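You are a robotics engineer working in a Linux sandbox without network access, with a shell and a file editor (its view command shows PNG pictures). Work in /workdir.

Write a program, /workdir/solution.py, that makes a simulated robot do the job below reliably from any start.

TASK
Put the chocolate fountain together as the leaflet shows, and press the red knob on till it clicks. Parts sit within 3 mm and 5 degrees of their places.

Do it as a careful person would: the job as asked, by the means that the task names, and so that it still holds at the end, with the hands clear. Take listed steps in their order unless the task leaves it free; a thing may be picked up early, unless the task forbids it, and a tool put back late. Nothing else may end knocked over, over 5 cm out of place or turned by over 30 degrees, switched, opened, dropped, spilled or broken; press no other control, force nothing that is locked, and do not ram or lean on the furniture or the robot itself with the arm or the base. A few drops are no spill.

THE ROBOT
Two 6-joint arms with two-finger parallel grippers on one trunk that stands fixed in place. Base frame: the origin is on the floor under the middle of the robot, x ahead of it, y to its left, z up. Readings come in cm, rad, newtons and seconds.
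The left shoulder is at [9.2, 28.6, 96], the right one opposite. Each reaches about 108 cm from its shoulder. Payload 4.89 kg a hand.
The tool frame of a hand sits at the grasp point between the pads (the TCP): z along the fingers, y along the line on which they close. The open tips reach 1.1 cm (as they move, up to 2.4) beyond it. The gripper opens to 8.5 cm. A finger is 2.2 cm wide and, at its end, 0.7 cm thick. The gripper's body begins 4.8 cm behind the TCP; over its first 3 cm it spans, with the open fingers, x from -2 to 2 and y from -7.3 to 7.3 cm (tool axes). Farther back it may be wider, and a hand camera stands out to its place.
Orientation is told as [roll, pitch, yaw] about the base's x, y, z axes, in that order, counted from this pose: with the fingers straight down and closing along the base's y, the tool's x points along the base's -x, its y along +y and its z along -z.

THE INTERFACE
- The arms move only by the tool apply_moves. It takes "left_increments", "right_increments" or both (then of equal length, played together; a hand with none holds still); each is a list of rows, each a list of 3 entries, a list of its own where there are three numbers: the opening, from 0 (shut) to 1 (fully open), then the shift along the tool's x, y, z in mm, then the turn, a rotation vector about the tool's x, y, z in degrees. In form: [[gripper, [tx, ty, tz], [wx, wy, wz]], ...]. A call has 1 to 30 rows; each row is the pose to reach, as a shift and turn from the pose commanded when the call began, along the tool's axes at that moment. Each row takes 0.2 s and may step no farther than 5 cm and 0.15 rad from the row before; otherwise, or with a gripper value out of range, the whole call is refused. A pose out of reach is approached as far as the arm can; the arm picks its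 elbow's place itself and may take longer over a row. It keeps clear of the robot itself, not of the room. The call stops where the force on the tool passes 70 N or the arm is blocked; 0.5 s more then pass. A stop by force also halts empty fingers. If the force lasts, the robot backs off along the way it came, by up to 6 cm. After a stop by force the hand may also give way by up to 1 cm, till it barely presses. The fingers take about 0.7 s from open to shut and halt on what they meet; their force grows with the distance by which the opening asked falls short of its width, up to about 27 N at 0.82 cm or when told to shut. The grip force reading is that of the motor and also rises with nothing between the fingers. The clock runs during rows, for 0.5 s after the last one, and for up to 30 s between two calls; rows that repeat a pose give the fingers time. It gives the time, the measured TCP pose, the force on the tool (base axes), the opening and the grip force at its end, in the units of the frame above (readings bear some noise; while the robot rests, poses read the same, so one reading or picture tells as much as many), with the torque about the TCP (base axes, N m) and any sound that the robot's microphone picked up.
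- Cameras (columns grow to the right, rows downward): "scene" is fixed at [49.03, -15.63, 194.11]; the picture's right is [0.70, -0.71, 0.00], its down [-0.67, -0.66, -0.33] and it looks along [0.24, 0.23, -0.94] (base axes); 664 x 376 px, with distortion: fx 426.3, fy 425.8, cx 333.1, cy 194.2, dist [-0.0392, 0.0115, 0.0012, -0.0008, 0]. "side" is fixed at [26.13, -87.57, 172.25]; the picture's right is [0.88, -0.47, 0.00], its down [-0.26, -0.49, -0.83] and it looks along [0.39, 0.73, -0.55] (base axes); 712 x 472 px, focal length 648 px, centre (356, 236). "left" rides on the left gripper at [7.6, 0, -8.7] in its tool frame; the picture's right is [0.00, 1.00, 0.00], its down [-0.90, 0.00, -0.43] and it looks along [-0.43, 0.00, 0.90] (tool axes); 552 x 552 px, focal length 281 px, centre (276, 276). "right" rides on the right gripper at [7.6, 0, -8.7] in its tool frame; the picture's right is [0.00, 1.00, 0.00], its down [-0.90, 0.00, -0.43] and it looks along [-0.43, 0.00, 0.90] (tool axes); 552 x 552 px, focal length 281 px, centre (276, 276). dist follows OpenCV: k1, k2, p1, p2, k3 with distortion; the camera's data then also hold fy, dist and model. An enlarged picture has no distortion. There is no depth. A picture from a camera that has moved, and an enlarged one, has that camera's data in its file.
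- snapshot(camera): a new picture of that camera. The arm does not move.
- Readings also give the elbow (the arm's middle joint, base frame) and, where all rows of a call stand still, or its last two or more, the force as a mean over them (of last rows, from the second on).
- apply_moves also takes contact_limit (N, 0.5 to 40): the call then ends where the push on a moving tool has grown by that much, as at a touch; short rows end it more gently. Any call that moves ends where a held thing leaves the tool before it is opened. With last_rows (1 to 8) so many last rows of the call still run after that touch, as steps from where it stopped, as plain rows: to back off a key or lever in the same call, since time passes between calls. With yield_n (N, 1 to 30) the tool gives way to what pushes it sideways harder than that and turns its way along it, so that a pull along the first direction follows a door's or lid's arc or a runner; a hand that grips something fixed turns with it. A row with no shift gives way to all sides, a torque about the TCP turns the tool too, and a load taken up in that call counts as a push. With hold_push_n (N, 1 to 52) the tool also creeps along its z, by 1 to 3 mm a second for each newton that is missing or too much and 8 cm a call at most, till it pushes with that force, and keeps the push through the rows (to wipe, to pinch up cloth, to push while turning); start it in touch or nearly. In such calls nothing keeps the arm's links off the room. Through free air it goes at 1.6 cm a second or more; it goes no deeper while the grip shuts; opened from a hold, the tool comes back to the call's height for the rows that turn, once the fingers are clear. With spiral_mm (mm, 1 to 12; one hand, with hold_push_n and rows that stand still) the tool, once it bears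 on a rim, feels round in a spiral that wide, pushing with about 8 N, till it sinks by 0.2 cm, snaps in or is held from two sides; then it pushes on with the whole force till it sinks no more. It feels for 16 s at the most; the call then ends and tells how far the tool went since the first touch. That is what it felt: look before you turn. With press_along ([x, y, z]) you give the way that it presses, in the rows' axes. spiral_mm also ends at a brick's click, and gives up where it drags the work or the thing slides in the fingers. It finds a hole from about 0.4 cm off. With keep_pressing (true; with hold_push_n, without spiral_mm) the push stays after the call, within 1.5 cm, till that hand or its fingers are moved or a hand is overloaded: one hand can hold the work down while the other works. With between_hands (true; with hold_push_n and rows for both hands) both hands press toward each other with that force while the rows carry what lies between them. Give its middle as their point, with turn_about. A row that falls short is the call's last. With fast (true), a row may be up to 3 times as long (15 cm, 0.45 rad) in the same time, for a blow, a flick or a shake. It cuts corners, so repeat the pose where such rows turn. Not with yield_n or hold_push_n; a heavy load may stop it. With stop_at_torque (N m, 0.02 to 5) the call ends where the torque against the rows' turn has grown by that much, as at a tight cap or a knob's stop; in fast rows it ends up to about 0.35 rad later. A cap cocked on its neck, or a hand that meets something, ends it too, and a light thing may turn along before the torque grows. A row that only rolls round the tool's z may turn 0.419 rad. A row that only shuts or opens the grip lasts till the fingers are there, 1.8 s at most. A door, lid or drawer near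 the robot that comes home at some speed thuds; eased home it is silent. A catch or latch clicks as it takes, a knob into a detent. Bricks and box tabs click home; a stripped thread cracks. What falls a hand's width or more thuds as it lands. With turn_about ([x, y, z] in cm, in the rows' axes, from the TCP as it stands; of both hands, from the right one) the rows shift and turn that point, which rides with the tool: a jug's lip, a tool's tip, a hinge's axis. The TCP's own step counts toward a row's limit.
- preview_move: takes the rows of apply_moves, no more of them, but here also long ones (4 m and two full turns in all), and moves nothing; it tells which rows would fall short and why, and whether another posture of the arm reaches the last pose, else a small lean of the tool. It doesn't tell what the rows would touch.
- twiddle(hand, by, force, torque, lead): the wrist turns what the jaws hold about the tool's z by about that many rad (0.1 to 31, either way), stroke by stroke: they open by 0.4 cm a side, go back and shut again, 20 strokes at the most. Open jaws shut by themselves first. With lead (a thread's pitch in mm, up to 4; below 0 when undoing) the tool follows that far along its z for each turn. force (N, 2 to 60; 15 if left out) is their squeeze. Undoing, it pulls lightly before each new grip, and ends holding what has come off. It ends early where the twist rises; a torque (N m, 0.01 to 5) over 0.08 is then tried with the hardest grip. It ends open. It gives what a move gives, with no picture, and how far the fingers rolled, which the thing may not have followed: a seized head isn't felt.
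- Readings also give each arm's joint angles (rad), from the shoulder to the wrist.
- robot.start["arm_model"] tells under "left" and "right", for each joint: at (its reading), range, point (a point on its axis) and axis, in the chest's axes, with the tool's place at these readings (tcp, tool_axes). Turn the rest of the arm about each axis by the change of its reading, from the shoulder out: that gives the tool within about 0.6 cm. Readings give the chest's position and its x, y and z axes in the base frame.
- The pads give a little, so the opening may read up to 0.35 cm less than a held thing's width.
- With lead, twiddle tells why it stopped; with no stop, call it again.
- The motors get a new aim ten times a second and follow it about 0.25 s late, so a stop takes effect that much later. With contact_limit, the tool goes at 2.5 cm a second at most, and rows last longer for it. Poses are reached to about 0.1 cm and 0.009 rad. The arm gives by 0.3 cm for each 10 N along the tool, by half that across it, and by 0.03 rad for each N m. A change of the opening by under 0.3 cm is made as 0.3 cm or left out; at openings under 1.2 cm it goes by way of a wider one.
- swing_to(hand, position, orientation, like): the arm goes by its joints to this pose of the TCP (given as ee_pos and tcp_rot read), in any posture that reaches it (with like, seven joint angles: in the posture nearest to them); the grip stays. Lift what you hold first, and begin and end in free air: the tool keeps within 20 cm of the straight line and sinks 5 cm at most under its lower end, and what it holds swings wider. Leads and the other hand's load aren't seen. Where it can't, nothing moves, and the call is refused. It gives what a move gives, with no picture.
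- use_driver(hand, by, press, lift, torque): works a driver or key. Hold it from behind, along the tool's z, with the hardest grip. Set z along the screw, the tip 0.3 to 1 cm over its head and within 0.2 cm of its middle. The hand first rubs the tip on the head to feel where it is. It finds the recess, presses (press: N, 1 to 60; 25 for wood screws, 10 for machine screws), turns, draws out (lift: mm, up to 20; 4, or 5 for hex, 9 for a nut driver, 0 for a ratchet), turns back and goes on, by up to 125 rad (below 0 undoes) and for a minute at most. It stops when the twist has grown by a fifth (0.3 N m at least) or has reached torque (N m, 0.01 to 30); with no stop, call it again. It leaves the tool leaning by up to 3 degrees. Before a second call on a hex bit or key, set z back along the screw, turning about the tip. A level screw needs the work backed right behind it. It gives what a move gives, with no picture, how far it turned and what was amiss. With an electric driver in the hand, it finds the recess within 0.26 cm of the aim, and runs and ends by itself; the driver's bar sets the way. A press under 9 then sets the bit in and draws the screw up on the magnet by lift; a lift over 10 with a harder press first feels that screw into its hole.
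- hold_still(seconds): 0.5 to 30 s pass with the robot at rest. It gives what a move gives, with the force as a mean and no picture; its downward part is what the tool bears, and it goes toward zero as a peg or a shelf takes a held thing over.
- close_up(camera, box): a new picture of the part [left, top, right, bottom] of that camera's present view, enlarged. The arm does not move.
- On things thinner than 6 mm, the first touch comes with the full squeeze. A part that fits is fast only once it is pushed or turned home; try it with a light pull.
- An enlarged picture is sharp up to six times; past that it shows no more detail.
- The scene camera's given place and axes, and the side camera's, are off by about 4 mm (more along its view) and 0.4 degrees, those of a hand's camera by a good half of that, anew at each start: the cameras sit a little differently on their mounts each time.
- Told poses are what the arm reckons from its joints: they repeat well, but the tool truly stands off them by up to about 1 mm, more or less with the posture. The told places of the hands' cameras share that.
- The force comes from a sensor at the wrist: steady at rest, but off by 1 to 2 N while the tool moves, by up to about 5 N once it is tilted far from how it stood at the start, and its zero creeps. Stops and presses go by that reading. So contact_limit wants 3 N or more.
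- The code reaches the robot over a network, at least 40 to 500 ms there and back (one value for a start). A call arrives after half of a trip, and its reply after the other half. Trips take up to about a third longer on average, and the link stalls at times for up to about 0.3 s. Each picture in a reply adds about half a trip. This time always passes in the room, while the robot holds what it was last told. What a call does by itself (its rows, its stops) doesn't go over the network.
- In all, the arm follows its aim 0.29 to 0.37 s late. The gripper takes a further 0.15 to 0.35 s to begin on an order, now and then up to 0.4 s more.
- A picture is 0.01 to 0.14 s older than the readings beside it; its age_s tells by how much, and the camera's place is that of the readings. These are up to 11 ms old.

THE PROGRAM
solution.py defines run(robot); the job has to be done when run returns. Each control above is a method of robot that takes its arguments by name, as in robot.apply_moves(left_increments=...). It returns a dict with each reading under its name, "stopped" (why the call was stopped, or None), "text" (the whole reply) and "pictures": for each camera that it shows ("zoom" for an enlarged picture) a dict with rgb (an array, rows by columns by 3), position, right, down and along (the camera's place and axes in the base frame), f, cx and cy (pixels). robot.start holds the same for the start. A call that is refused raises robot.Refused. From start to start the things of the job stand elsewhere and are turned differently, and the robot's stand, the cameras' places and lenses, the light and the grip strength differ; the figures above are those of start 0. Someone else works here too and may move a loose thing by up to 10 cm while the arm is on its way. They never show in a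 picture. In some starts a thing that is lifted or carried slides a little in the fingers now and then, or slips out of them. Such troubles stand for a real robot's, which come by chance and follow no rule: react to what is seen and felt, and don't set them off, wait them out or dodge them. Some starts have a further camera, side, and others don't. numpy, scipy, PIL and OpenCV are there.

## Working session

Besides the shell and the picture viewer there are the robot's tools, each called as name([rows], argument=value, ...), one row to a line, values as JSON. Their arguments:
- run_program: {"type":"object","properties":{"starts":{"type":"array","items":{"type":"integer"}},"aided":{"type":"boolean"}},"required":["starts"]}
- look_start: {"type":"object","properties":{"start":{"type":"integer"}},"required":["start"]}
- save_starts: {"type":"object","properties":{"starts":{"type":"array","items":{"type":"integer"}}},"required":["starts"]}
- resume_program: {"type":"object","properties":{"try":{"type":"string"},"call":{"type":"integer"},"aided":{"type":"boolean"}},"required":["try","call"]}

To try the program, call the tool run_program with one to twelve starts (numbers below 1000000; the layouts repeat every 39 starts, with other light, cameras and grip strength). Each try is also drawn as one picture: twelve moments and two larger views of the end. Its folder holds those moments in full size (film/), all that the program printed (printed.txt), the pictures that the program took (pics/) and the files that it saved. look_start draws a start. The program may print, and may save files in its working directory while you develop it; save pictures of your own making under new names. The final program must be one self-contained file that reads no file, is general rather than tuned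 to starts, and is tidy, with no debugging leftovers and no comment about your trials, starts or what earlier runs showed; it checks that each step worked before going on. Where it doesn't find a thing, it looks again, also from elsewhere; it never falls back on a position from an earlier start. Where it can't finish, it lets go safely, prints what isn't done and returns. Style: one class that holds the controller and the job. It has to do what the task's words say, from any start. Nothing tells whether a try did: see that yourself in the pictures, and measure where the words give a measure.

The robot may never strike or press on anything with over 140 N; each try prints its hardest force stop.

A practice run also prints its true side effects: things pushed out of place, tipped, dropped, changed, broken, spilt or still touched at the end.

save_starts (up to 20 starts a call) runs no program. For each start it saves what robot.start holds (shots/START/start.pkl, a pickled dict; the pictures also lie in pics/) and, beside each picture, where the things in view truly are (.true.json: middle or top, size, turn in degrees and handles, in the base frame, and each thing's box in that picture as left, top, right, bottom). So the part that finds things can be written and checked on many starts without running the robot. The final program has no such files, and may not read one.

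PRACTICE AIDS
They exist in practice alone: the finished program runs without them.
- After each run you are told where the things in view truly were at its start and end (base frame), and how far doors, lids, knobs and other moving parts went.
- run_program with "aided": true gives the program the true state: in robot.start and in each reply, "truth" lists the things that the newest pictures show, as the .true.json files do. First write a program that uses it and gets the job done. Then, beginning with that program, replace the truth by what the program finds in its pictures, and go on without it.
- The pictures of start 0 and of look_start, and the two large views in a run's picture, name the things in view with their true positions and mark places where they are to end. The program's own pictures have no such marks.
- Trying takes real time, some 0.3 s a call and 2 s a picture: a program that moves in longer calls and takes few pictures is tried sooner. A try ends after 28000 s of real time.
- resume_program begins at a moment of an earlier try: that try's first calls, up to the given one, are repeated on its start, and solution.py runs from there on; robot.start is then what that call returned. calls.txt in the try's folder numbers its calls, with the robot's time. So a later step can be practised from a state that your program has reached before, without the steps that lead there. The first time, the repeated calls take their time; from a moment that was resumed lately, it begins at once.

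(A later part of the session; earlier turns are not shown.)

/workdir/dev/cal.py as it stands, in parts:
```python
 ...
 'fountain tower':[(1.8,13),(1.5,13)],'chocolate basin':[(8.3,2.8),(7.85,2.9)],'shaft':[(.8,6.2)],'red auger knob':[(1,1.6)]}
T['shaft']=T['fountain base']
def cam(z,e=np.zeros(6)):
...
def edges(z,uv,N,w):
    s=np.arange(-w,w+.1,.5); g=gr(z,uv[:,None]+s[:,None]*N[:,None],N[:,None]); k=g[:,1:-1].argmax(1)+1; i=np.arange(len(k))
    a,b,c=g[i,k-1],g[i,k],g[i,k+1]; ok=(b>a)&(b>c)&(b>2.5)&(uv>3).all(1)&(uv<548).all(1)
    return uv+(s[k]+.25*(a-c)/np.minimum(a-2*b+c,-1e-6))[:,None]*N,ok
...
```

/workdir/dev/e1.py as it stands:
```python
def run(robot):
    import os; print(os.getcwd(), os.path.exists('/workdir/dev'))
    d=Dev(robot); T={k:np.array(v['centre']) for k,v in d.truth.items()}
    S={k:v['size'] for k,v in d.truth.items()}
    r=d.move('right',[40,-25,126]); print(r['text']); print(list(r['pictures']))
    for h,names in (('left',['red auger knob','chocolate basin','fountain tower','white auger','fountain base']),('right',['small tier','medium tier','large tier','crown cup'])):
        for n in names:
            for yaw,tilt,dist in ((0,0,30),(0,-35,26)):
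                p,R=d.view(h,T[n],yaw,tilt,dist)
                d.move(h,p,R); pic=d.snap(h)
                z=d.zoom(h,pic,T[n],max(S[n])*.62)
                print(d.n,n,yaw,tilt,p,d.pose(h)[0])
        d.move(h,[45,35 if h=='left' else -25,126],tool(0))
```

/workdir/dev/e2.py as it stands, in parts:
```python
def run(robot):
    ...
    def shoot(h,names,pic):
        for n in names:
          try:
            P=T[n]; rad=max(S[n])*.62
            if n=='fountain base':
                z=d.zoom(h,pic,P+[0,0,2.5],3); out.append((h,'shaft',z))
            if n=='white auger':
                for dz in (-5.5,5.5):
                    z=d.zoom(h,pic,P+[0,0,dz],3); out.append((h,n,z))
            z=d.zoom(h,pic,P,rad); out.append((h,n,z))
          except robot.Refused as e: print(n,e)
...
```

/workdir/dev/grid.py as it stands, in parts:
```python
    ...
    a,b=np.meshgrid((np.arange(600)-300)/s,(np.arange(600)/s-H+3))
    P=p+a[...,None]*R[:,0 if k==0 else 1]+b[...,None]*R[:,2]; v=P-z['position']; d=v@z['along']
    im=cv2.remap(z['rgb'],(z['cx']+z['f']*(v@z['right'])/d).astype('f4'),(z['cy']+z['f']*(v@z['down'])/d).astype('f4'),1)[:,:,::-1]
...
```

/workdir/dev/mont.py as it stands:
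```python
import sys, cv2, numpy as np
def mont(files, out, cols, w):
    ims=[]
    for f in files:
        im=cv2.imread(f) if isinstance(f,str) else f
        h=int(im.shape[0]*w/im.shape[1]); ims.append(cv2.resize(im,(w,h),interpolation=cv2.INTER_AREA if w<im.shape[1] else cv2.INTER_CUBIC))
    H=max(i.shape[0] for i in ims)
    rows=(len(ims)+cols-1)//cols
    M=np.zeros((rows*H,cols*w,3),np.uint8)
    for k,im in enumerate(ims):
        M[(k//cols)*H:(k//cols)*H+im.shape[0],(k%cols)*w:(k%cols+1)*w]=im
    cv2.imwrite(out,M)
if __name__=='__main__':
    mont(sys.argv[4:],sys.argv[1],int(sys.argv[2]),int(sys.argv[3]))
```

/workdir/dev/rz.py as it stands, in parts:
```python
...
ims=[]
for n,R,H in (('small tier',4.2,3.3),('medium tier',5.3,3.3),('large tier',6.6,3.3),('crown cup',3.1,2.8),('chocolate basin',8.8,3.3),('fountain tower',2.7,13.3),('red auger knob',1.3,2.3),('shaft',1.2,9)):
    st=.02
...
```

View /workdir/pics/m1.png

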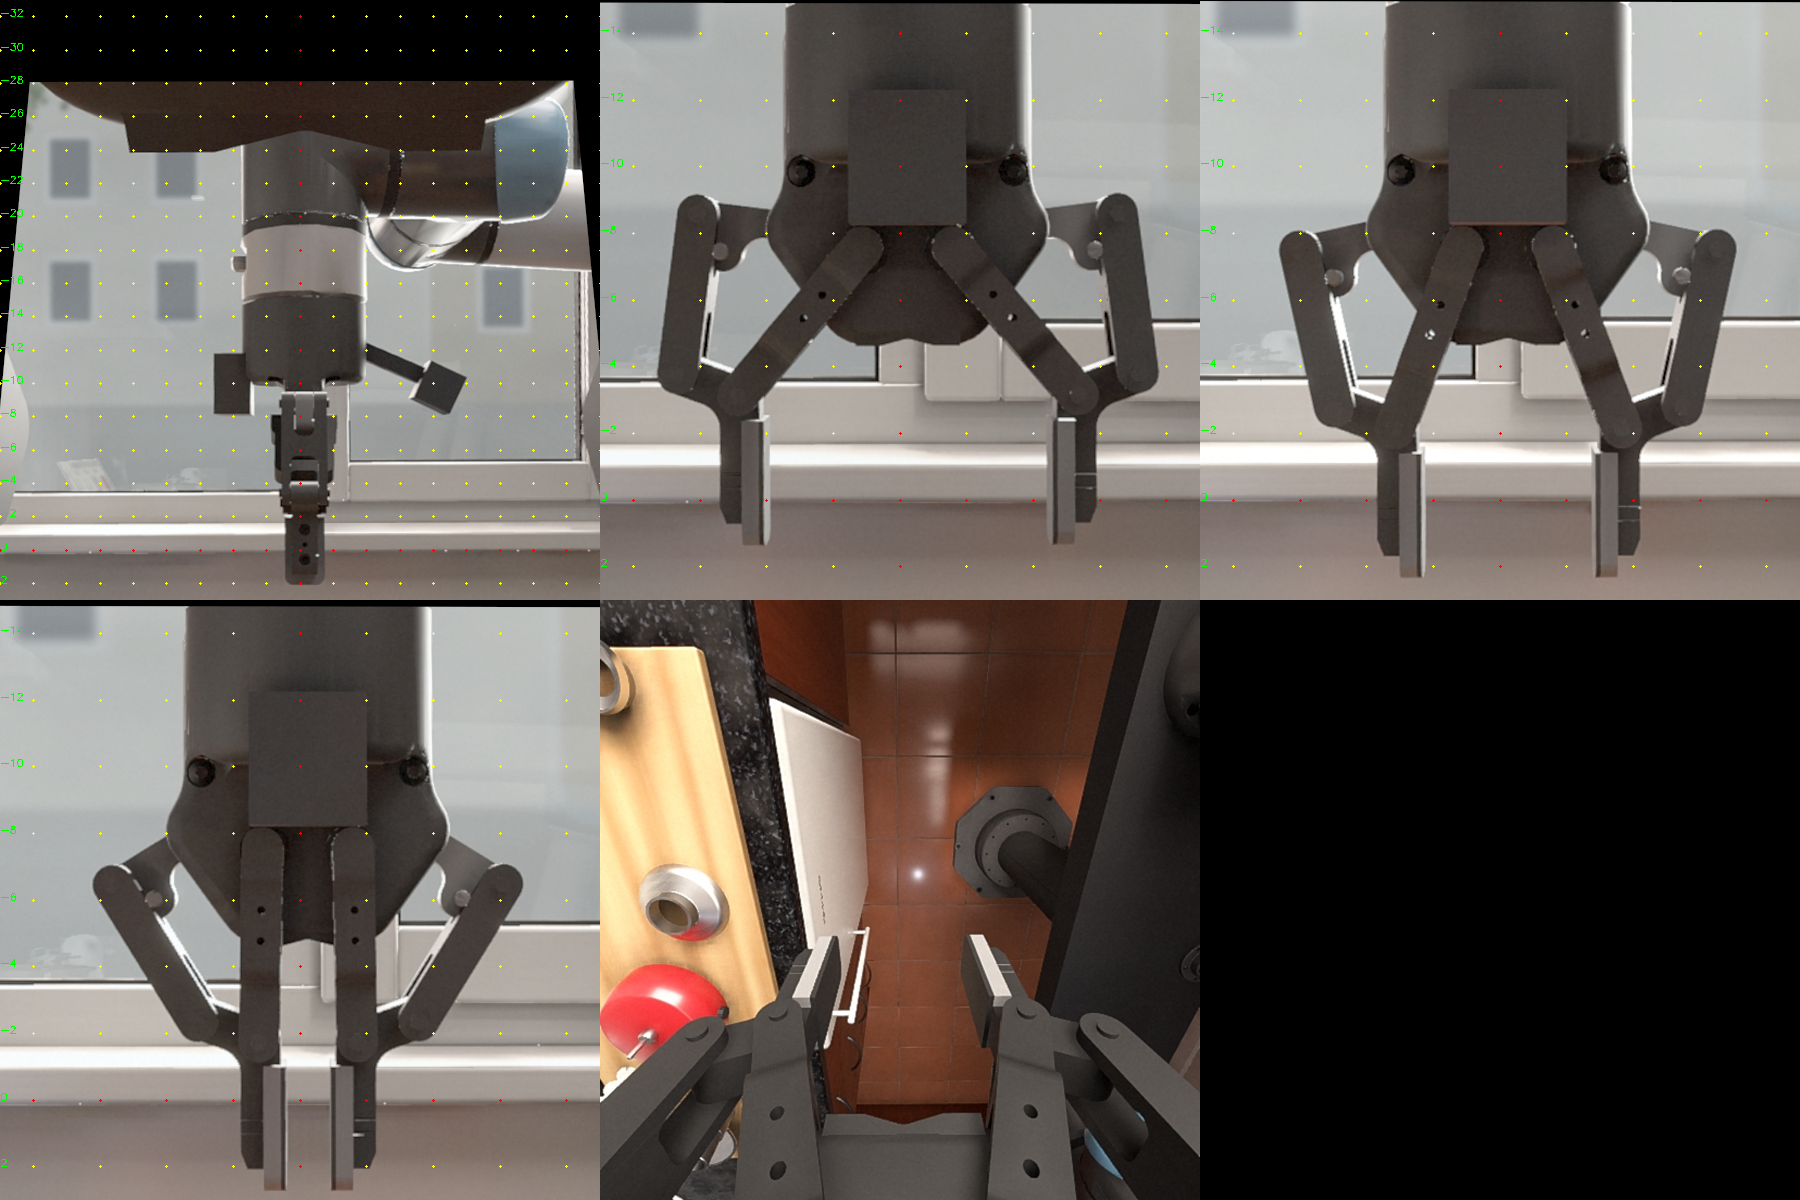

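```bash
mkdir -p /workdir/src; cd /workdir; cat > src/a_head.py <<'EOF'
"""Assemble the chocolate fountain as its leaflet shows.

Every part is a body of revolution. It is found by matching the edges of its
known profile in the pictures, carried on paths that are checked against a
model of the worktop, lined up with the fountain by the camera of the hand
that holds it, and lowered by touch. Lengths are in cm, angles in rad unless
a name or a comment says otherwise. A pose is a pair (position, rotation); a
part's pose is the middle of its foot, with z along its axis.
"""
import itertools

import cv2
import numpy as np
from scipy import ndimage
from scipy.spatial.transform import Rotation

UP = np.array([0.0, 0.0, 1.0])
FINGERS_DOWN = np.diag([-1.0, 1.0, -1.0])
FULL_OPENING = 8.5
BOARD_SIZE = (31.0, 78.0)
BOARD_THICKNESS = 1.4
BOARD_HEIGHT = 91.4
CELL = 0.04


def tier_shape(bore, skirt):
    """A collar of the given bore on a skirt of the given radius."""
    wall = bore + 0.32
    return dict(
        outline=[(skirt - 0.3, 0), (skirt, 0), (skirt - 0.15, 0.4), (skirt - 0.5, 0.85),
                 (wall + 0.08, 1.78), (wall, 1.9), (wall, 3), (bore, 3), (bore, 1.45),
                 (skirt - 0.65, 0.55)],
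        rims=[(bore, 3, 2), (wall, 3, 2), (bore, 1.45, 1), (skirt, 0, 0.7), (skirt - 0.3, 0, 0.5)],
        colour="steel")


# outline: (radius, height) corners, anticlockwise; rims: (radius, height, weight) of sharp edges.
SHAPES = {
    "base": dict(
        outline=[(0, 0), (6.5, 0), (6.5, 0.3), (7, 0.3), (7, 2.4), (6.7, 3.8), (6.2, 5), (5.9, 5.2),
                 (0.9, 5.2), (0.9, 5.95), (0.76, 6.2), (0.3, 6.2), (0.3, 8.4), (0.2, 8.6), (0, 8.6)],
        rims=[(7, 0.3, 0.5), (0.76, 6.2, 4), (0.9, 5.2, 2), (0.2, 8.6, 4)],
        colour="red"),
    "basin": dict(
        outline=[(0.94, 0), (5.5, 0), (8.44, 2.85), (7.92, 2.85), (5.3, 0.3), (2.84, 0.3), (2.84, 2.5),
                 (2.62, 2.55), (2.44, 2.3), (2.44, 0.3), (0.94, 0.3)],
        rims=[(8.44, 2.85, 1), (7.92, 2.85, 1), (0.94, 0.3, 3), (2.84, 2.5, 1)],
        colour="steel"),
    "auger": dict(
        outline=[(0.34, 0), (0.64, 0), (0.64, 2.4), (0.5, 2.4), (0.5, 12.6), (0.64, 12.6), (0.64, 14.5),
                 (0.55, 14.6), (0.3, 14.6), (0.3, 15.45), (0.2, 15.6), (0, 15.6), (0, 2.4), (0.34, 2.4)],
        rims=[(0.64, 0, 3), (0.64, 12.6, 1), (0.55, 14.6, 2), (0.2, 15.6, 2)],
        flight=dict(radius=1.3, start=0.7, pitch=2.26, turns=5, thickness=0.16),
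        colour="white"),
    "tower": dict(
        outline=[(1.44, 0), (2.4, 0), (2.4, 4.2), (2.2, 4.2), (2.2, 7.2), (2, 7.2), (2, 10.1), (1.8, 10.1),
                 (1.8, 13), (1.44, 13)],
        rims=[(1.44, 13, 2), (1.8, 13, 2), (2, 10.1, 1), (1.8, 10.1, 1), (2.2, 7.2, 1), (2, 7.2, 1),
              (2.4, 4.2, 1), (2.2, 4.2, 1), (2.4, 0, 1), (1.44, 0, 0.5)],
        colour="steel"),
    "large tier": tier_shape(2.24, 6.2),
    "medium tier": tier_shape(2.04, 5.0),
    "small tier": tier_shape(1.84, 3.9),
    "crown cup": dict(
        outline=[(1.84, 0), (2.15, 0), (2.15, 1), (2.7, 1.4), (2.8, 1.6), (2.8, 2.4), (2.6, 2.4), (2.55, 1.65),
                 (1.44, 1.2), (1.44, 1), (1.84, 1)],
        rims=[(2.8, 2.4, 2), (2.6, 2.4, 2), (1.44, 1.2, 2), (1.44, 1, 0.5), (2.15, 0, 0.7), (1.84, 0, 0.7)],
        colour="steel"),
    "knob": dict(
        outline=[(0.32, 0), (0.9, 0), (0.9, 0.95), (0.85, 1), (1, 1.25), (1, 1.65), (0.55, 1.92), (0, 2), (0, 1),
                 (0.32, 1)],
        rims=[(1, 1.65, 2), (0.9, 0, 1), (0.32, 0, 1)],
        colour="red"),
}


EOF
cat > src/b_geom.py <<'EOF'
# ---------------------------------------------------------------- geometry

def turn(vector):
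    """Rotation matrix of a rotation vector."""
    return cv2.Rodrigues(np.asarray(vector, float))[0]


def turn_vector(matrix):
    """Rotation vector of a rotation matrix."""
    return Rotation.from_matrix(matrix).as_rotvec()


def unit(vectors):
    vectors = np.asarray(vectors, float)
    return vectors / np.maximum(np.linalg.norm(vectors, axis=-1, keepdims=True), 1e-9)


def swing(source, target):
    """Shortest rotation that takes one direction to another."""
    axis = np.cross(source, target)
    angle = np.arctan2(np.linalg.norm(axis), np.dot(source, target))
    return turn(angle * (unit(axis) if np.linalg.norm(axis) > 1e-9 else np.array([1.0, 0, 0])))


def lean(pose):
    """Angle in degrees between a part's axis and the vertical."""
    return np.degrees(np.arccos(np.clip(pose[1][2, 2], -1, 1)))


def chain(outer, inner):
    return outer[0] + outer[1] @ inner[0], outer[1] @ inner[1]


def inverse(pose):
    return -pose[1].T @ pose[0], pose[1].T


def shifted(pose, offset):
    return pose[0] + offset, pose[1]


def to_world(pose, points):
    return points @ pose[1].T + pose[0]


def to_local(pose, points):
    return (points - pose[0]) @ pose[1]


def tool_axes(yaw, tilt):
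    """Fingers down, tilted (degrees; above 0 the camera's side rises), then turned about the vertical."""
    return turn(np.radians(yaw) * UP) @ turn([0, np.radians(tilt), 0]) @ FINGERS_DOWN


def distance_table(outline):
    """Signed distance to an outline on a grid of (height, radius) with a margin of 2 cm."""
    corners = np.array(outline, float)
    width, height = np.ceil((corners.max(0) + (2, 4)) / CELL).astype(int)
    inside = np.zeros((height, width), np.uint8)
    cv2.fillPoly(inside, [np.round((corners + (0, 2)) / CELL * 16).astype(np.int32)], 1, shift=4)
    cells = ndimage.distance_transform_edt(1 - inside) - np.maximum(ndimage.distance_transform_edt(inside) - 1, 0)
    return cells * CELL


def prepare_shape(shape):
    """Add sizes and distance tables; "hull" also covers what the outline leaves out."""
    shape["radius"], shape["height"] = np.max(shape["outline"], axis=0)
    shape["solid"] = shape["hull"] = distance_table(shape["outline"])
    flight = shape.get("flight")
    if flight:
        low, high = flight["start"], flight["start"] + flight["turns"] * flight["pitch"]
        shape["radius"] = flight["radius"]
        shape["hull"] = distance_table(shape["outline"][:2] + [(0.64, low), (shape["radius"], low),
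                                       (shape["radius"], high), (0.5, high)] + shape["outline"][4:])
    shape["span"] = np.hypot(shape["radius"], shape["height"] / 2)


for _shape in SHAPES.values():
    prepare_shape(_shape)


def table_distance(table, points):
    """Signed distance of points, given in a part's frame, to its surface."""
    col, row = np.hypot(points[..., 0], points[..., 1]) / CELL, (points[..., 2] + 2) / CELL
    near_col, near_row = np.minimum(col, table.shape[1] - 1), np.clip(row, 0, table.shape[0] - 1)
    inner = table[(near_row + 0.5).astype(int), (near_col + 0.5).astype(int)]
    return inner + CELL * np.hypot(col - near_col, row - near_row)


def middle(name, pose):
    return pose[0] + pose[1][:, 2] * SHAPES[name]["height"] / 2


def tip_reach(opening):
    """How far the fingertips stand beyond the TCP."""
    return np.interp(opening, [0, 2, 3.5, 5.1, 7, 8.5], [2.4, 2.4, 2.3, 2.05, 1.6, 1.1])


def hand_spheres(opening):
    """Rows (x, y, z, radius) that cover the hand, in the tool frame."""
    half, tip = opening / 2, tip_reach(opening)
    side = [(x, half + 0.35, tip - z, 0.37) for x in (-0.8, -0.27, 0.27, 0.8) for z in np.linspace(0.3, 3.5, 7)]
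    side += [(x, half + 0.9, tip - z, 0.5) for x in (-0.5, 0.5) for z in (1.1, 1.9, 2.7, 3.5)]
    for share in np.linspace(0, 1, 7):
        y, z = np.array([half + 1, tip - 4.1]) * (1 - share) + np.array([1.27, -7.9]) * share
        side += [(x, y, z, 0.7) for x in (-1.3, 0, 1.3)]
    for share in np.linspace(0, 1, 4):
        y, z = np.array([half + 2.4, tip - 4.8]) * (1 - share) + np.array([6.2, tip - 9.2]) * share
        side += [(x, y, z, 1.0) for x in (-0.6, 0.6)]
    side += [(x, y, z, 1.1) for x in (-0.9, 0.9) for y, z in ((0.6, -5.8), (1.8, -6), (3.3, -8.2))]
    side += [(-4.4, 0.8, z, 1.3) for z in (-9, -11)]
    side = np.array(side)
    centre = [(0, 0, z, 4.0) for z in (-11.5, -14, -16.5, -19, -21.5)]
    centre += [(0, 0, -24.5, 5.0), (8.1, 0, -9.8, 1.9), (5.8, 0, -11.3, 1.0)]
    return np.vstack([side, side * (1, -1, 1, 1), centre])


EOF
cat > src/c_vision.py <<'EOF'
# ---------------------------------------------------------------- pictures

def make_view(picture, mount_error=np.zeros(6)):
    """A picture with its gradients and its camera's pose, corrected for how the camera truly sits."""
    left, _, right = np.linalg.svd(np.stack([picture[key] for key in ("right", "down", "along")], 1))
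    told = (np.array(picture["position"], float), left @ right)
    smooth = cv2.GaussianBlur(picture["rgb"].astype(np.float32), (0, 0), 1.0)
    gx, gy = cv2.Sobel(smooth, -1, 1, 0) / 8, cv2.Sobel(smooth, -1, 0, 1) / 8
    return dict(told=told, pose=chain(told, (mount_error[:3], turn(mount_error[3:]))), f=picture["f"],
                centre=np.array([picture["cx"], picture["cy"]]) - 0.5, rgb=picture["rgb"], gx=gx, gy=gy,
                grain=0.5 + 2 * float(np.percentile(np.linalg.norm(gx[::3, ::3], axis=-1), 30)),
                spheres=np.zeros((0, 4)), others=[], maps={})


def project(view, points):
    local = to_local(view["pose"], points)
    return view["f"] * local[..., :2] / np.maximum(local[..., 2:], 0.1) + view["centre"]


def rays(view, pixels):
    flat = (np.asarray(pixels, float) - view["centre"]) / view["f"]
    return np.concatenate([flat, np.ones_like(flat[..., :1])], -1) @ view["pose"][1].T


def onto_level(view, pixels, height):
    """Where the lines of sight through pixels meet a level plane."""
    eye, ways = view["pose"][0], rays(view, pixels)
    return eye + ways * (height - eye[2]) / np.minimum(ways[..., 2:], -1e-3)


def in_picture(view, pixels, border=4):
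    return np.all((pixels > border) & (pixels < np.array(view["rgb"].shape[1::-1]) - 1 - border), axis=-1)


def colour_maps(rgb):
    """How red, how white, how like steel and how like the board's wood each pixel is."""
    r, g, b = np.moveaxis(rgb.astype(np.float32) + 4, -1, 0)
    grey = np.clip((b / r - 0.62) / 0.15, 0, 1)
    return dict(red=np.clip((1 - g / r - 0.42) / 0.15, 0, 1) * np.clip((b / g - 0.65) / 0.15, 0, 1) * (r > 45),
                white=grey * np.clip((g - 110) / 50, 0, 1),
                steel=grey * np.clip((g - 45) / 25, 0, 1),
                wood=((b / g < 0.86) & (g / r > 0.66) & (g / r < 1.0) & (r > 80)).astype(np.float32))


def response_maps(view, scale):
    """Maps of edges in eight directions, then of the colours, of the picture shrunk by scale."""
    if scale not in view["maps"]:
        small = cv2.resize(view["rgb"].astype(np.float32), None, fx=1 / scale, fy=1 / scale,
                           interpolation=cv2.INTER_AREA)
        smooth = cv2.GaussianBlur(small, (0, 0), 0.6)
        gx, gy = cv2.Sobel(smooth, -1, 1, 0) / 8, cv2.Sobel(smooth, -1, 0, 1) / 8
        xx, yy, xy = (gx * gx).sum(-1), (gy * gy).sum(-1), (gx * gy).sum(-1)
        size, angle = np.sqrt(xx + yy), np.arctan2(2 * xy, xx - yy) / 2
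        strength = size / (size + 2 + view["grain"] / scale + cv2.GaussianBlur(size, (0, 0), 3) / 2)
        maps = [strength * np.maximum(np.cos(2 * (angle - k * np.pi / 8)), 0) ** 4 for k in range(8)]
        colours = colour_maps(small)
        view["maps"][scale] = np.stack(maps + [colours[key] for key in ("red", "white", "steel")]).astype(np.float32)
    return view["maps"][scale]


# ---------------------------------------------------------------- matching a part to pictures

def ring(radius, height, angles):
    radius, height, angles = np.broadcast_arrays(radius, height, angles)
    return np.stack([radius * np.cos(angles), radius * np.sin(angles), height], -1)


def hidden_by(shape, points, eye, own):
    """Which points (in the shape's frame) the shape hides from an eye."""
    ways = unit(eye - points)
    offset = UP * shape["height"] / 2 - points
    along = np.sum(offset * ways, 1)
    chord = np.sqrt(np.maximum(shape["span"] ** 2 - np.sum(offset ** 2, 1) + along ** 2, 0))
    first, last = np.maximum(along - chord, 0.1), np.maximum(along + chord, 0.1)
    steps = first[:, None] + (last - first)[:, None] * np.linspace(0, 1, 70) ** (1.6 if own else 1)
    probes = points[:, None] + steps[..., None] * ways[:, None]
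    hidden = table_distance(shape["solid" if own else "hull"], probes) < (-0.02 if own else 0.06)
    flight = shape.get("flight")
    if flight and own:
        turns = (probes[..., 2] - flight["start"]) / flight["pitch"]
        phase = turns - np.arctan2(probes[..., 1], probes[..., 0]) / (2 * np.pi)
        off = (phase + 0.5) % 1 - 0.5
        hidden |= ((np.abs(off) < 0.07) & (np.abs(turns - off - flight["turns"] / 2) < flight["turns"] / 2)
                   & (np.hypot(probes[..., 0], probes[..., 1]) < flight["radius"] - 0.05) & (steps > 0.3))
    return hidden.any(1)


def unobstructed(view, points):
    """Which points the camera sees past the hand and past the other parts that it knows of."""
    eye = view["pose"][0]
    free = in_picture(view, project(view, points))
    if len(view["spheres"]):
        ways, offset = unit(points - eye), view["spheres"][:, :3] - eye
        along = ways @ offset.T
        crossing = np.sum(offset ** 2, 1) - along ** 2 < (view["spheres"][:, 3] + 0.05) ** 2
        free &= ~np.any(crossing & (along > 2) & (along < np.linalg.norm(points - eye, axis=1)[:, None] + 0.2), 1)
    for name, pose in view["others"]:
        if free.any():
            free[free] = ~hidden_by(SHAPES[name], to_local(pose, points[free]), to_local(pose, eye), False)
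    return free


def edge_points(name, pose, view, count):
    """About count points on the part's rims and silhouette that face the camera: places, tangents, weights."""
    shape, eye = SHAPES[name], to_local(pose, view["pose"][0])
    flight = shape.get("flight")
    gap = (sum(2 * np.pi * rim[0] for rim in shape["rims"]) + shape["height"] * (4 if flight else 2)) / count
    points, tangents, weights = [], [], []

    def add(places, ways, weight):
        points.append(places)
        tangents.append(np.broadcast_to(ways, places.shape))
        weights.append(np.full(len(places), weight))

    for radius, height, weight in shape["rims"]:
        n = max(int(2 * np.pi * radius / gap), count // 16)
        angles = np.arange(n) * 2 * np.pi / n
        add(ring(radius, height, angles), ring(1, 0, angles + np.pi / 2), weight * 2 * np.pi * radius / n)
    reach, bearing = max(np.hypot(eye[0], eye[1]), 1e-6), np.arctan2(eye[1], eye[0])
    for (r0, z0), (r1, z1) in zip(shape["outline"], shape["outline"][1:]):
        length = np.hypot(r1 - r0, z1 - z0)
        cosine = (r0 - (r1 - r0) / (z1 - z0) * (z0 - eye[2])) / reach if z1 > z0 else 2
        if abs(cosine) < 0.97 and length > 0.3:
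            n = int(length / gap) + 2
            share = (np.arange(n) + 0.5) / n
            for angle in bearing + np.arccos(cosine) * np.array([-1, 1]):
                add(ring(r0 + (r1 - r0) * share, z0 + (z1 - z0) * share, angle),
                    unit(ring(r1 - r0, z1 - z0, angle)), length / n * (2 if max(r0, r1) < 0.95 else 0.7))
    if flight:
        n = int(2 * np.pi * flight["radius"] * flight["turns"] / gap)
        angles = (np.arange(n) + 0.5) / n * 2 * np.pi * flight["turns"]
        rise = flight["pitch"] / (2 * np.pi)
        facing = np.sign(np.cos(angles - bearing)) * np.sign(eye[2] - flight["start"] - rise * angles)
        add(ring(flight["radius"], flight["start"] + rise * angles - facing * flight["thickness"] / 2, angles),
            unit(ring(flight["radius"], rise, angles + np.pi / 2)), gap)
    points, tangents, weights = np.vstack(points), np.vstack(tangents), np.concatenate(weights)
    keep = ~hidden_by(shape, points, eye, True)
    return to_world(pose, points[keep]), tangents[keep] @ pose[1].T, weights[keep]


def face_points(name, pose, view):
    """Points on the part's surface that show its own colour rather than a reflection of the board."""
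    shape, eye = SHAPES[name], to_local(pose, view["pose"][0])
    corners = np.array(shape["outline"] + shape["outline"][:1], float)
    marks = np.concatenate([[0], np.cumsum(np.linalg.norm(np.diff(corners, axis=0), axis=1))])
    at = (np.arange(240) + 0.5) / 240 * marks[-1]
    angles = np.arange(240) * 2.4
    points = ring(np.interp(at, marks, corners[:, 0]), np.interp(at, marks, corners[:, 1]), angles)
    step = np.diff(corners, axis=0)[np.searchsorted(marks, at) - 1]
    normals = unit(ring(step[:, 1], -step[:, 0], angles))
    keep = (np.sum(normals * unit(eye - points), 1) > 0.4) & ~hidden_by(shape, points, eye, True)
    return to_world(pose, points[keep])


def picture_normals(view, points, tangents):
    pixels = project(view, points)
    ways = unit(project(view, points + 0.01 * tangents) - pixels)
    return pixels, np.stack([ways[:, 1], -ways[:, 0]], 1)


def slide_template(name, pose, view, reach, cell):
    """Best match of the part's edges and colour within reach across the view: (score, shift in pixels)."""
    per_cm = view["f"] / max(to_local(view["pose"], middle(name, pose))[2], 1)
    scale = max(1, int(round(per_cm * cell)))
    maps, half = response_maps(view, scale), int(reach * per_cm / scale) + 1
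    points, tangents, weights = edge_points(name, pose, view, 160)
    faces = face_points(name, pose, view)
    keep, faces = unobstructed(view, points), faces[unobstructed(view, faces)]
    if weights[keep].sum() < 0.15 * weights.sum() or keep.sum() < 8:
        return 0.0, np.zeros(2)
    pixels, normals = picture_normals(view, points[keep], tangents[keep])
    bins = np.round(np.arctan2(normals[:, 1], normals[:, 0]) / (np.pi / 8)).astype(int) % 8
    if (scale, half) not in view["maps"]:
        padded = np.pad(maps, ((0, 0), (half, half + 2), (half, half + 2)))
        view["maps"][scale, half] = np.lib.stride_tricks.sliding_window_view(padded, (2 * half + 1,) * 2, (1, 2))
    windows = view["maps"][scale, half]

    def mean_response(layers, places, shares):
        col, row = ((places + 0.5) / scale).astype(int).T
        return np.tensordot((shares / shares.sum()).astype(np.float32), windows[layers, row, col], 1)

    score = mean_response(bins, pixels, weights[keep])
    if len(faces) > 4:
        colour = SHAPES[name]["colour"]
        share = 0.3 if colour == "steel" else 0.9
        layer = 8 + ("red", "white", "steel").index(colour)
        score *= 1 - share + share * mean_response(layer, project(view, faces), np.ones(len(faces)))
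    row, col = np.unravel_index(score.argmax(), score.shape)
    return float(score[row, col]), (np.array([col, row]) - half) * float(scale)


def nearest_edges(view, pixels, normals, reach):
    """Offset along each normal of the most likely edge within reach pixels, and how distinct that edge is."""
    steps = np.linspace(-reach - 1, reach + 1, 2 * int(reach) + 13)
    probes = (pixels[:, None] + steps[:, None] * normals[:, None]).astype(np.float32)
    gx, gy = (cv2.remap(view[key], probes, None, cv2.INTER_LINEAR, borderMode=cv2.BORDER_REPLICATE)
              for key in ("gx", "gy"))
    nx, ny = normals[:, None, :1], normals[:, None, 1:]
    across, along = np.linalg.norm(gx * nx + gy * ny, axis=-1), np.linalg.norm(gx * ny - gy * nx, axis=-1)
    before, here, after = across[:, :-2], across[:, 1:-1], across[:, 2:]
    clear = np.maximum(here - 1.5 * along[:, 1:-1] - view["grain"] / 2, 0)
    distinct = np.where((here > before) & (here >= after), clear / (clear + view["grain"] + here.max(1)[:, None] / 5), 0)
    best = np.argmax(distinct * np.exp(-0.5 * (steps[1:-1] / reach) ** 2), 1)
    before, here, after, distinct = (a[np.arange(len(best)), best] for a in (before, here, after, distinct))
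    refinement = np.clip(0.5 * (before - after) / np.minimum(before - 2 * here + after, -1e-6), -0.5, 0.5)
    return steps[1:-1][best] + refinement * (steps[1] - steps[0]), distinct


def edge_equations(name, pose, view, reach):
    """Linear equations for a small shift and turn of the part about its middle that puts it on the edges seen.

    Returns the rows, the offsets in pixels, their weights, the share of the edges in sight that are matched
    and the share of its edges that are in sight.
    """
    points, tangents, weights = edge_points(name, pose, view, 420)
    keep = unobstructed(view, points)
    if keep.sum() < 10:
        return np.zeros((0, 6)), np.zeros(0), np.zeros(0), 0.0, 0.0
    in_sight = weights[keep].sum() / weights.sum()
    points, tangents, weights = points[keep], tangents[keep], weights[keep] / weights[keep].sum()
    pixels, normals = picture_normals(view, points, tangents)
    offsets, distinct = nearest_edges(view, pixels, normals, reach)
    local = to_local(view["pose"], points)
    pull = np.column_stack([normals, -np.sum(normals * local[:, :2], 1) / local[:, 2]]) * view["f"] / local[:, 2:]
    pull = pull @ view["pose"][1].T
    rows = np.hstack([pull, np.cross(points - middle(name, pose), pull)])
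    tolerance = max(1.2, 0.022 * view["f"] / np.median(local[:, 2]))
    matched = np.sum(weights * np.minimum(2 * distinct, 1) * (np.abs(offsets) < tolerance))
    return rows, offsets, 150 * weights * distinct / (1 + (3 * offsets / reach) ** 2) ** 2, matched, in_sight


def nudged(name, pose, change):
    centre, rotation = middle(name, pose), turn(change[3:])
    return centre + change[:3] + rotation @ (pose[0] - centre), rotation @ pose[1]


def fit_pose(name, pose, views, slack, reach=0.2):
    """Pull a pose onto the edges in the views; slack is how far it may give (3 shifts, 3 turns).

    Returns the pose, the share of matched edges and the share of edges in sight.
    """
    prior, total, matched, in_sight = np.diag(1 / np.square(slack)), np.zeros(6), [], []
    for share in (1, 1, 0.7, 0.5, 0.35, 0.25, 0.18, 0.18, 0.18):
        matrix, vector, matched, in_sight = prior.copy(), -prior @ total, [], []
        for view in views:
            per_cm = view["f"] / max(to_local(view["pose"], middle(name, pose))[2], 1)
            rows, offsets, weights, good, seen = edge_equations(name, pose, view, max(2, share * reach * per_cm))
            matrix += rows.T @ (rows * weights[:, None])
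            vector += rows.T @ (weights * offsets)
            matched.append(good)
            in_sight.append(seen)
        change = np.linalg.solve(matrix, vector)
        pose, total = nudged(name, pose, change), total + change
    return pose, float(np.dot(matched, in_sight) / max(sum(in_sight), 1e-9)), max(in_sight)


def match_pose(name, pose, view, reach, cell, level):
    """Slide a pose across the view, on its level or square to the line of sight, to its best match."""
    score, shift = slide_template(name, pose, view, reach, cell)
    centre = middle(name, pose)
    pixel = project(view, centre) + shift
    if level:
        return score, shifted(pose, onto_level(view, pixel, centre[2]) - centre)
    eye = view["pose"][0]
    return score, shifted(pose, eye + unit(rays(view, pixel)) * np.linalg.norm(centre - eye) - centre)


EOF
cat > dev/lib.py <<'EOF'
import glob as _g
exec(''.join(open(f).read() for f in sorted(_g.glob('/workdir/src/*.py'))))
import pickle,json,sys,time,os
sys.path.insert(0,'/workdir/dev')
from mont import mont
np.set_printoptions(precision=3,suppress=True,linewidth=170)
NAMES={'fountain base':'base','chocolate basin':'basin','white auger':'auger','fountain tower':'tower','red auger knob':'knob','shaft':'base'}
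def overlay(view,items,label=''):
    im=view['rgb'][:,:,::-1].copy()
    for name,pose in items:
        P,T,w=edge_points(name,pose,view,420); k=unobstructed(view,P)
        if k.sum()<3: continue
        uv,N=picture_normals(view,P[k],T[k]); o,d=nearest_edges(view,uv,N,2.5)
        for u,oo,dd in zip(uv,o,d): cv2.circle(im,tuple(int(v) for v in np.round(u*8)),8,(0,255,0) if abs(oo)<1.2 and dd>.25 else (255,0,255),-1,cv2.LINE_AA,3)
    cv2.putText(im,label,(3,16),0,.55,(0,0,0),3); cv2.putText(im,label,(3,16),0,.55,(0,255,255),1)
    return im
EOF
cat > dev/t2.py <<'EOF'
exec(open('/workdir/dev/lib.py').read())
out,T=pickle.load(open('runs/005_start19/views.pkl','rb')); E,P,dv=pickle.load(open('dev/cal.pkl','rb'))
ims={}; R=[]
for h,n,z in out:
    name=NAMES.get(n,n); c=T['fountain base' if n=='shaft' else n]
    v=make_view(z,E[h]); t=time.time()
    c0=[match_pose(name,(np.array([c[0],c[1],91.4]),turn(UP*a)),v,.8,.06,False) for a in (np.arange(12)*np.pi/6 if name=='auger' else [0])]
    s,p=max(c0,key=lambda c:c[0])
    p,m,seen=fit_pose(name,p,[v],[.2,.2,.05,.002,.002,.5])
    lab=f'{name} {s:.2f} {m:.2f} {seen:.2f} {p[0]-[c[0],c[1],91.4]}'; print(lab, '%.2f'%(time.time()-t), '%.2f'%np.arctan2(p[1][1,0],p[1][0,0]))
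    ims.setdefault(n,[]).append(overlay(v,[(name,p)],lab)); R.append((name,p,h,z))
pickle.dump(R,open('dev/fits.pkl','wb'))
mont([ims[n][k] for n,k in (('fountain base',0),('fountain base',-1),('shaft',0),('white auger',2),('white auger',-1),('white auger',-2),('fountain tower',0),('fountain tower',-1),('chocolate basin',0),('red auger knob',0),('red auger knob',-1),('crown cup',-1))],'pics/m1.png',4,480)
EOF
python3 dev/t2.py | cut -c1-100 | awk 'NR%2==0'
```

```text
basin 0.58 0.94 1.00 [ 0.102 -0.131 -0.004] 0.11 -0.00
auger 0.45 0.82 0.39 [ 0.004 -0.147  0.123] 0.16 -1.70
auger 0.42 0.73 1.00 [ 0.046 -0.135  0.068] 0.18 -1.66
base 0.43 0.76 1.00 [ 0.269 -0.184  0.115] 0.09 0.00
basin 0.63 0.93 0.97 [ 0.096 -0.139 -0.003] 0.08 0.00
auger 0.50 0.85 0.88 [ 0.05  -0.179  0.059] 0.16 -1.45
base 0.49 0.98 0.80 [ 0.355 -0.233 -0.057] 0.06 0.02
knob 0.54 0.99 1.00 [ 0.105 -0.075  0.165] 0.07 -0.11
tower 0.54 0.87 1.00 [-0.003 -0.102  0.056] 0.09 0.00
auger 0.36 0.64 0.83 [ 0.08  -0.151  0.066] 0.23 -1.37
base 0.41 0.98 0.79 [ 0.32  -0.214  0.058] 0.06 -0.00
knob 0.46 0.99 1.00 [ 0.116 -0.071  0.147] 0.06 0.03
auger 0.50 0.94 0.44 [ 0.049 -0.052 -0.035] 0.16 -2.69
auger 0.40 0.70 1.00 [ 0.073 -0.084  0.044] 0.24 -2.34
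base 0.36 0.88 1.00 [ 0.362 -0.199  0.081] 0.10 -0.00
basin 0.62 0.98 1.00 [ 0.074 -0.166 -0.022] 0.12 -0.00
auger 0.38 0.84 0.78 [ 0.063 -0.132  0.035] 0.23 -1.37
base 0.44 0.99 0.79 [ 0.305 -0.242 -0.01 ] 0.09 0.05
knob 0.47 0.91 1.00 [-0.022 -0.08   0.049] 0.10 -0.01
tower 0.30 0.50 1.00 [ 0.03  -0.024 -0.135] 0.12 -0.00
auger 0.44 0.75 0.34 [ 0.191 -0.037  0.089] 0.19 -1.04
base 0.07 0.37 0.71 [-0.442 -0.161 -0.936] 0.09 -0.00
small tier 0.49 0.88 1.00 [-0.005 -0.003 -0.027] 0.06 -0.00
large tier 0.54 0.91 1.00 [-0.024 -0.012 -0.044] 0.09 -0.00
small tier 0.52 0.93 1.00 [-0.052 -0.003 -0.031] 0.07 -0.00
large tier 0.56 0.91 1.00 [-0.052  0.002 -0.007] 0.08 0.00
small tier 0.54 0.90 0.99 [-0.027 -0.017 -0.044] 0.06 0.00
large tier 0.51 0.85 1.00 [-0.046 -0.024 -0.039] 0.07 0.00
small tier 0.55 0.91 1.00 [-0.032 -0.038 -0.024] 0.06 0.00
large tier 0.57 0.92 1.00 [-0.051 -0.041 -0.023] 0.07 -0.00
small tier 0.55 0.90 1.00 [-0.055  0.022 -0.027] 0.06 0.00
large tier 0.54 0.90 1.00 [-0.036 -0.013 -0.059] 0.08 0.00
small tier 0.51 0.83 1.00 [ 0.057  0.038 -0.005] 0.09 -0.00
large tier 0.62 0.87 1.00 [ 0.023  0.012 -0.02 ] 0.08 -0.00
```

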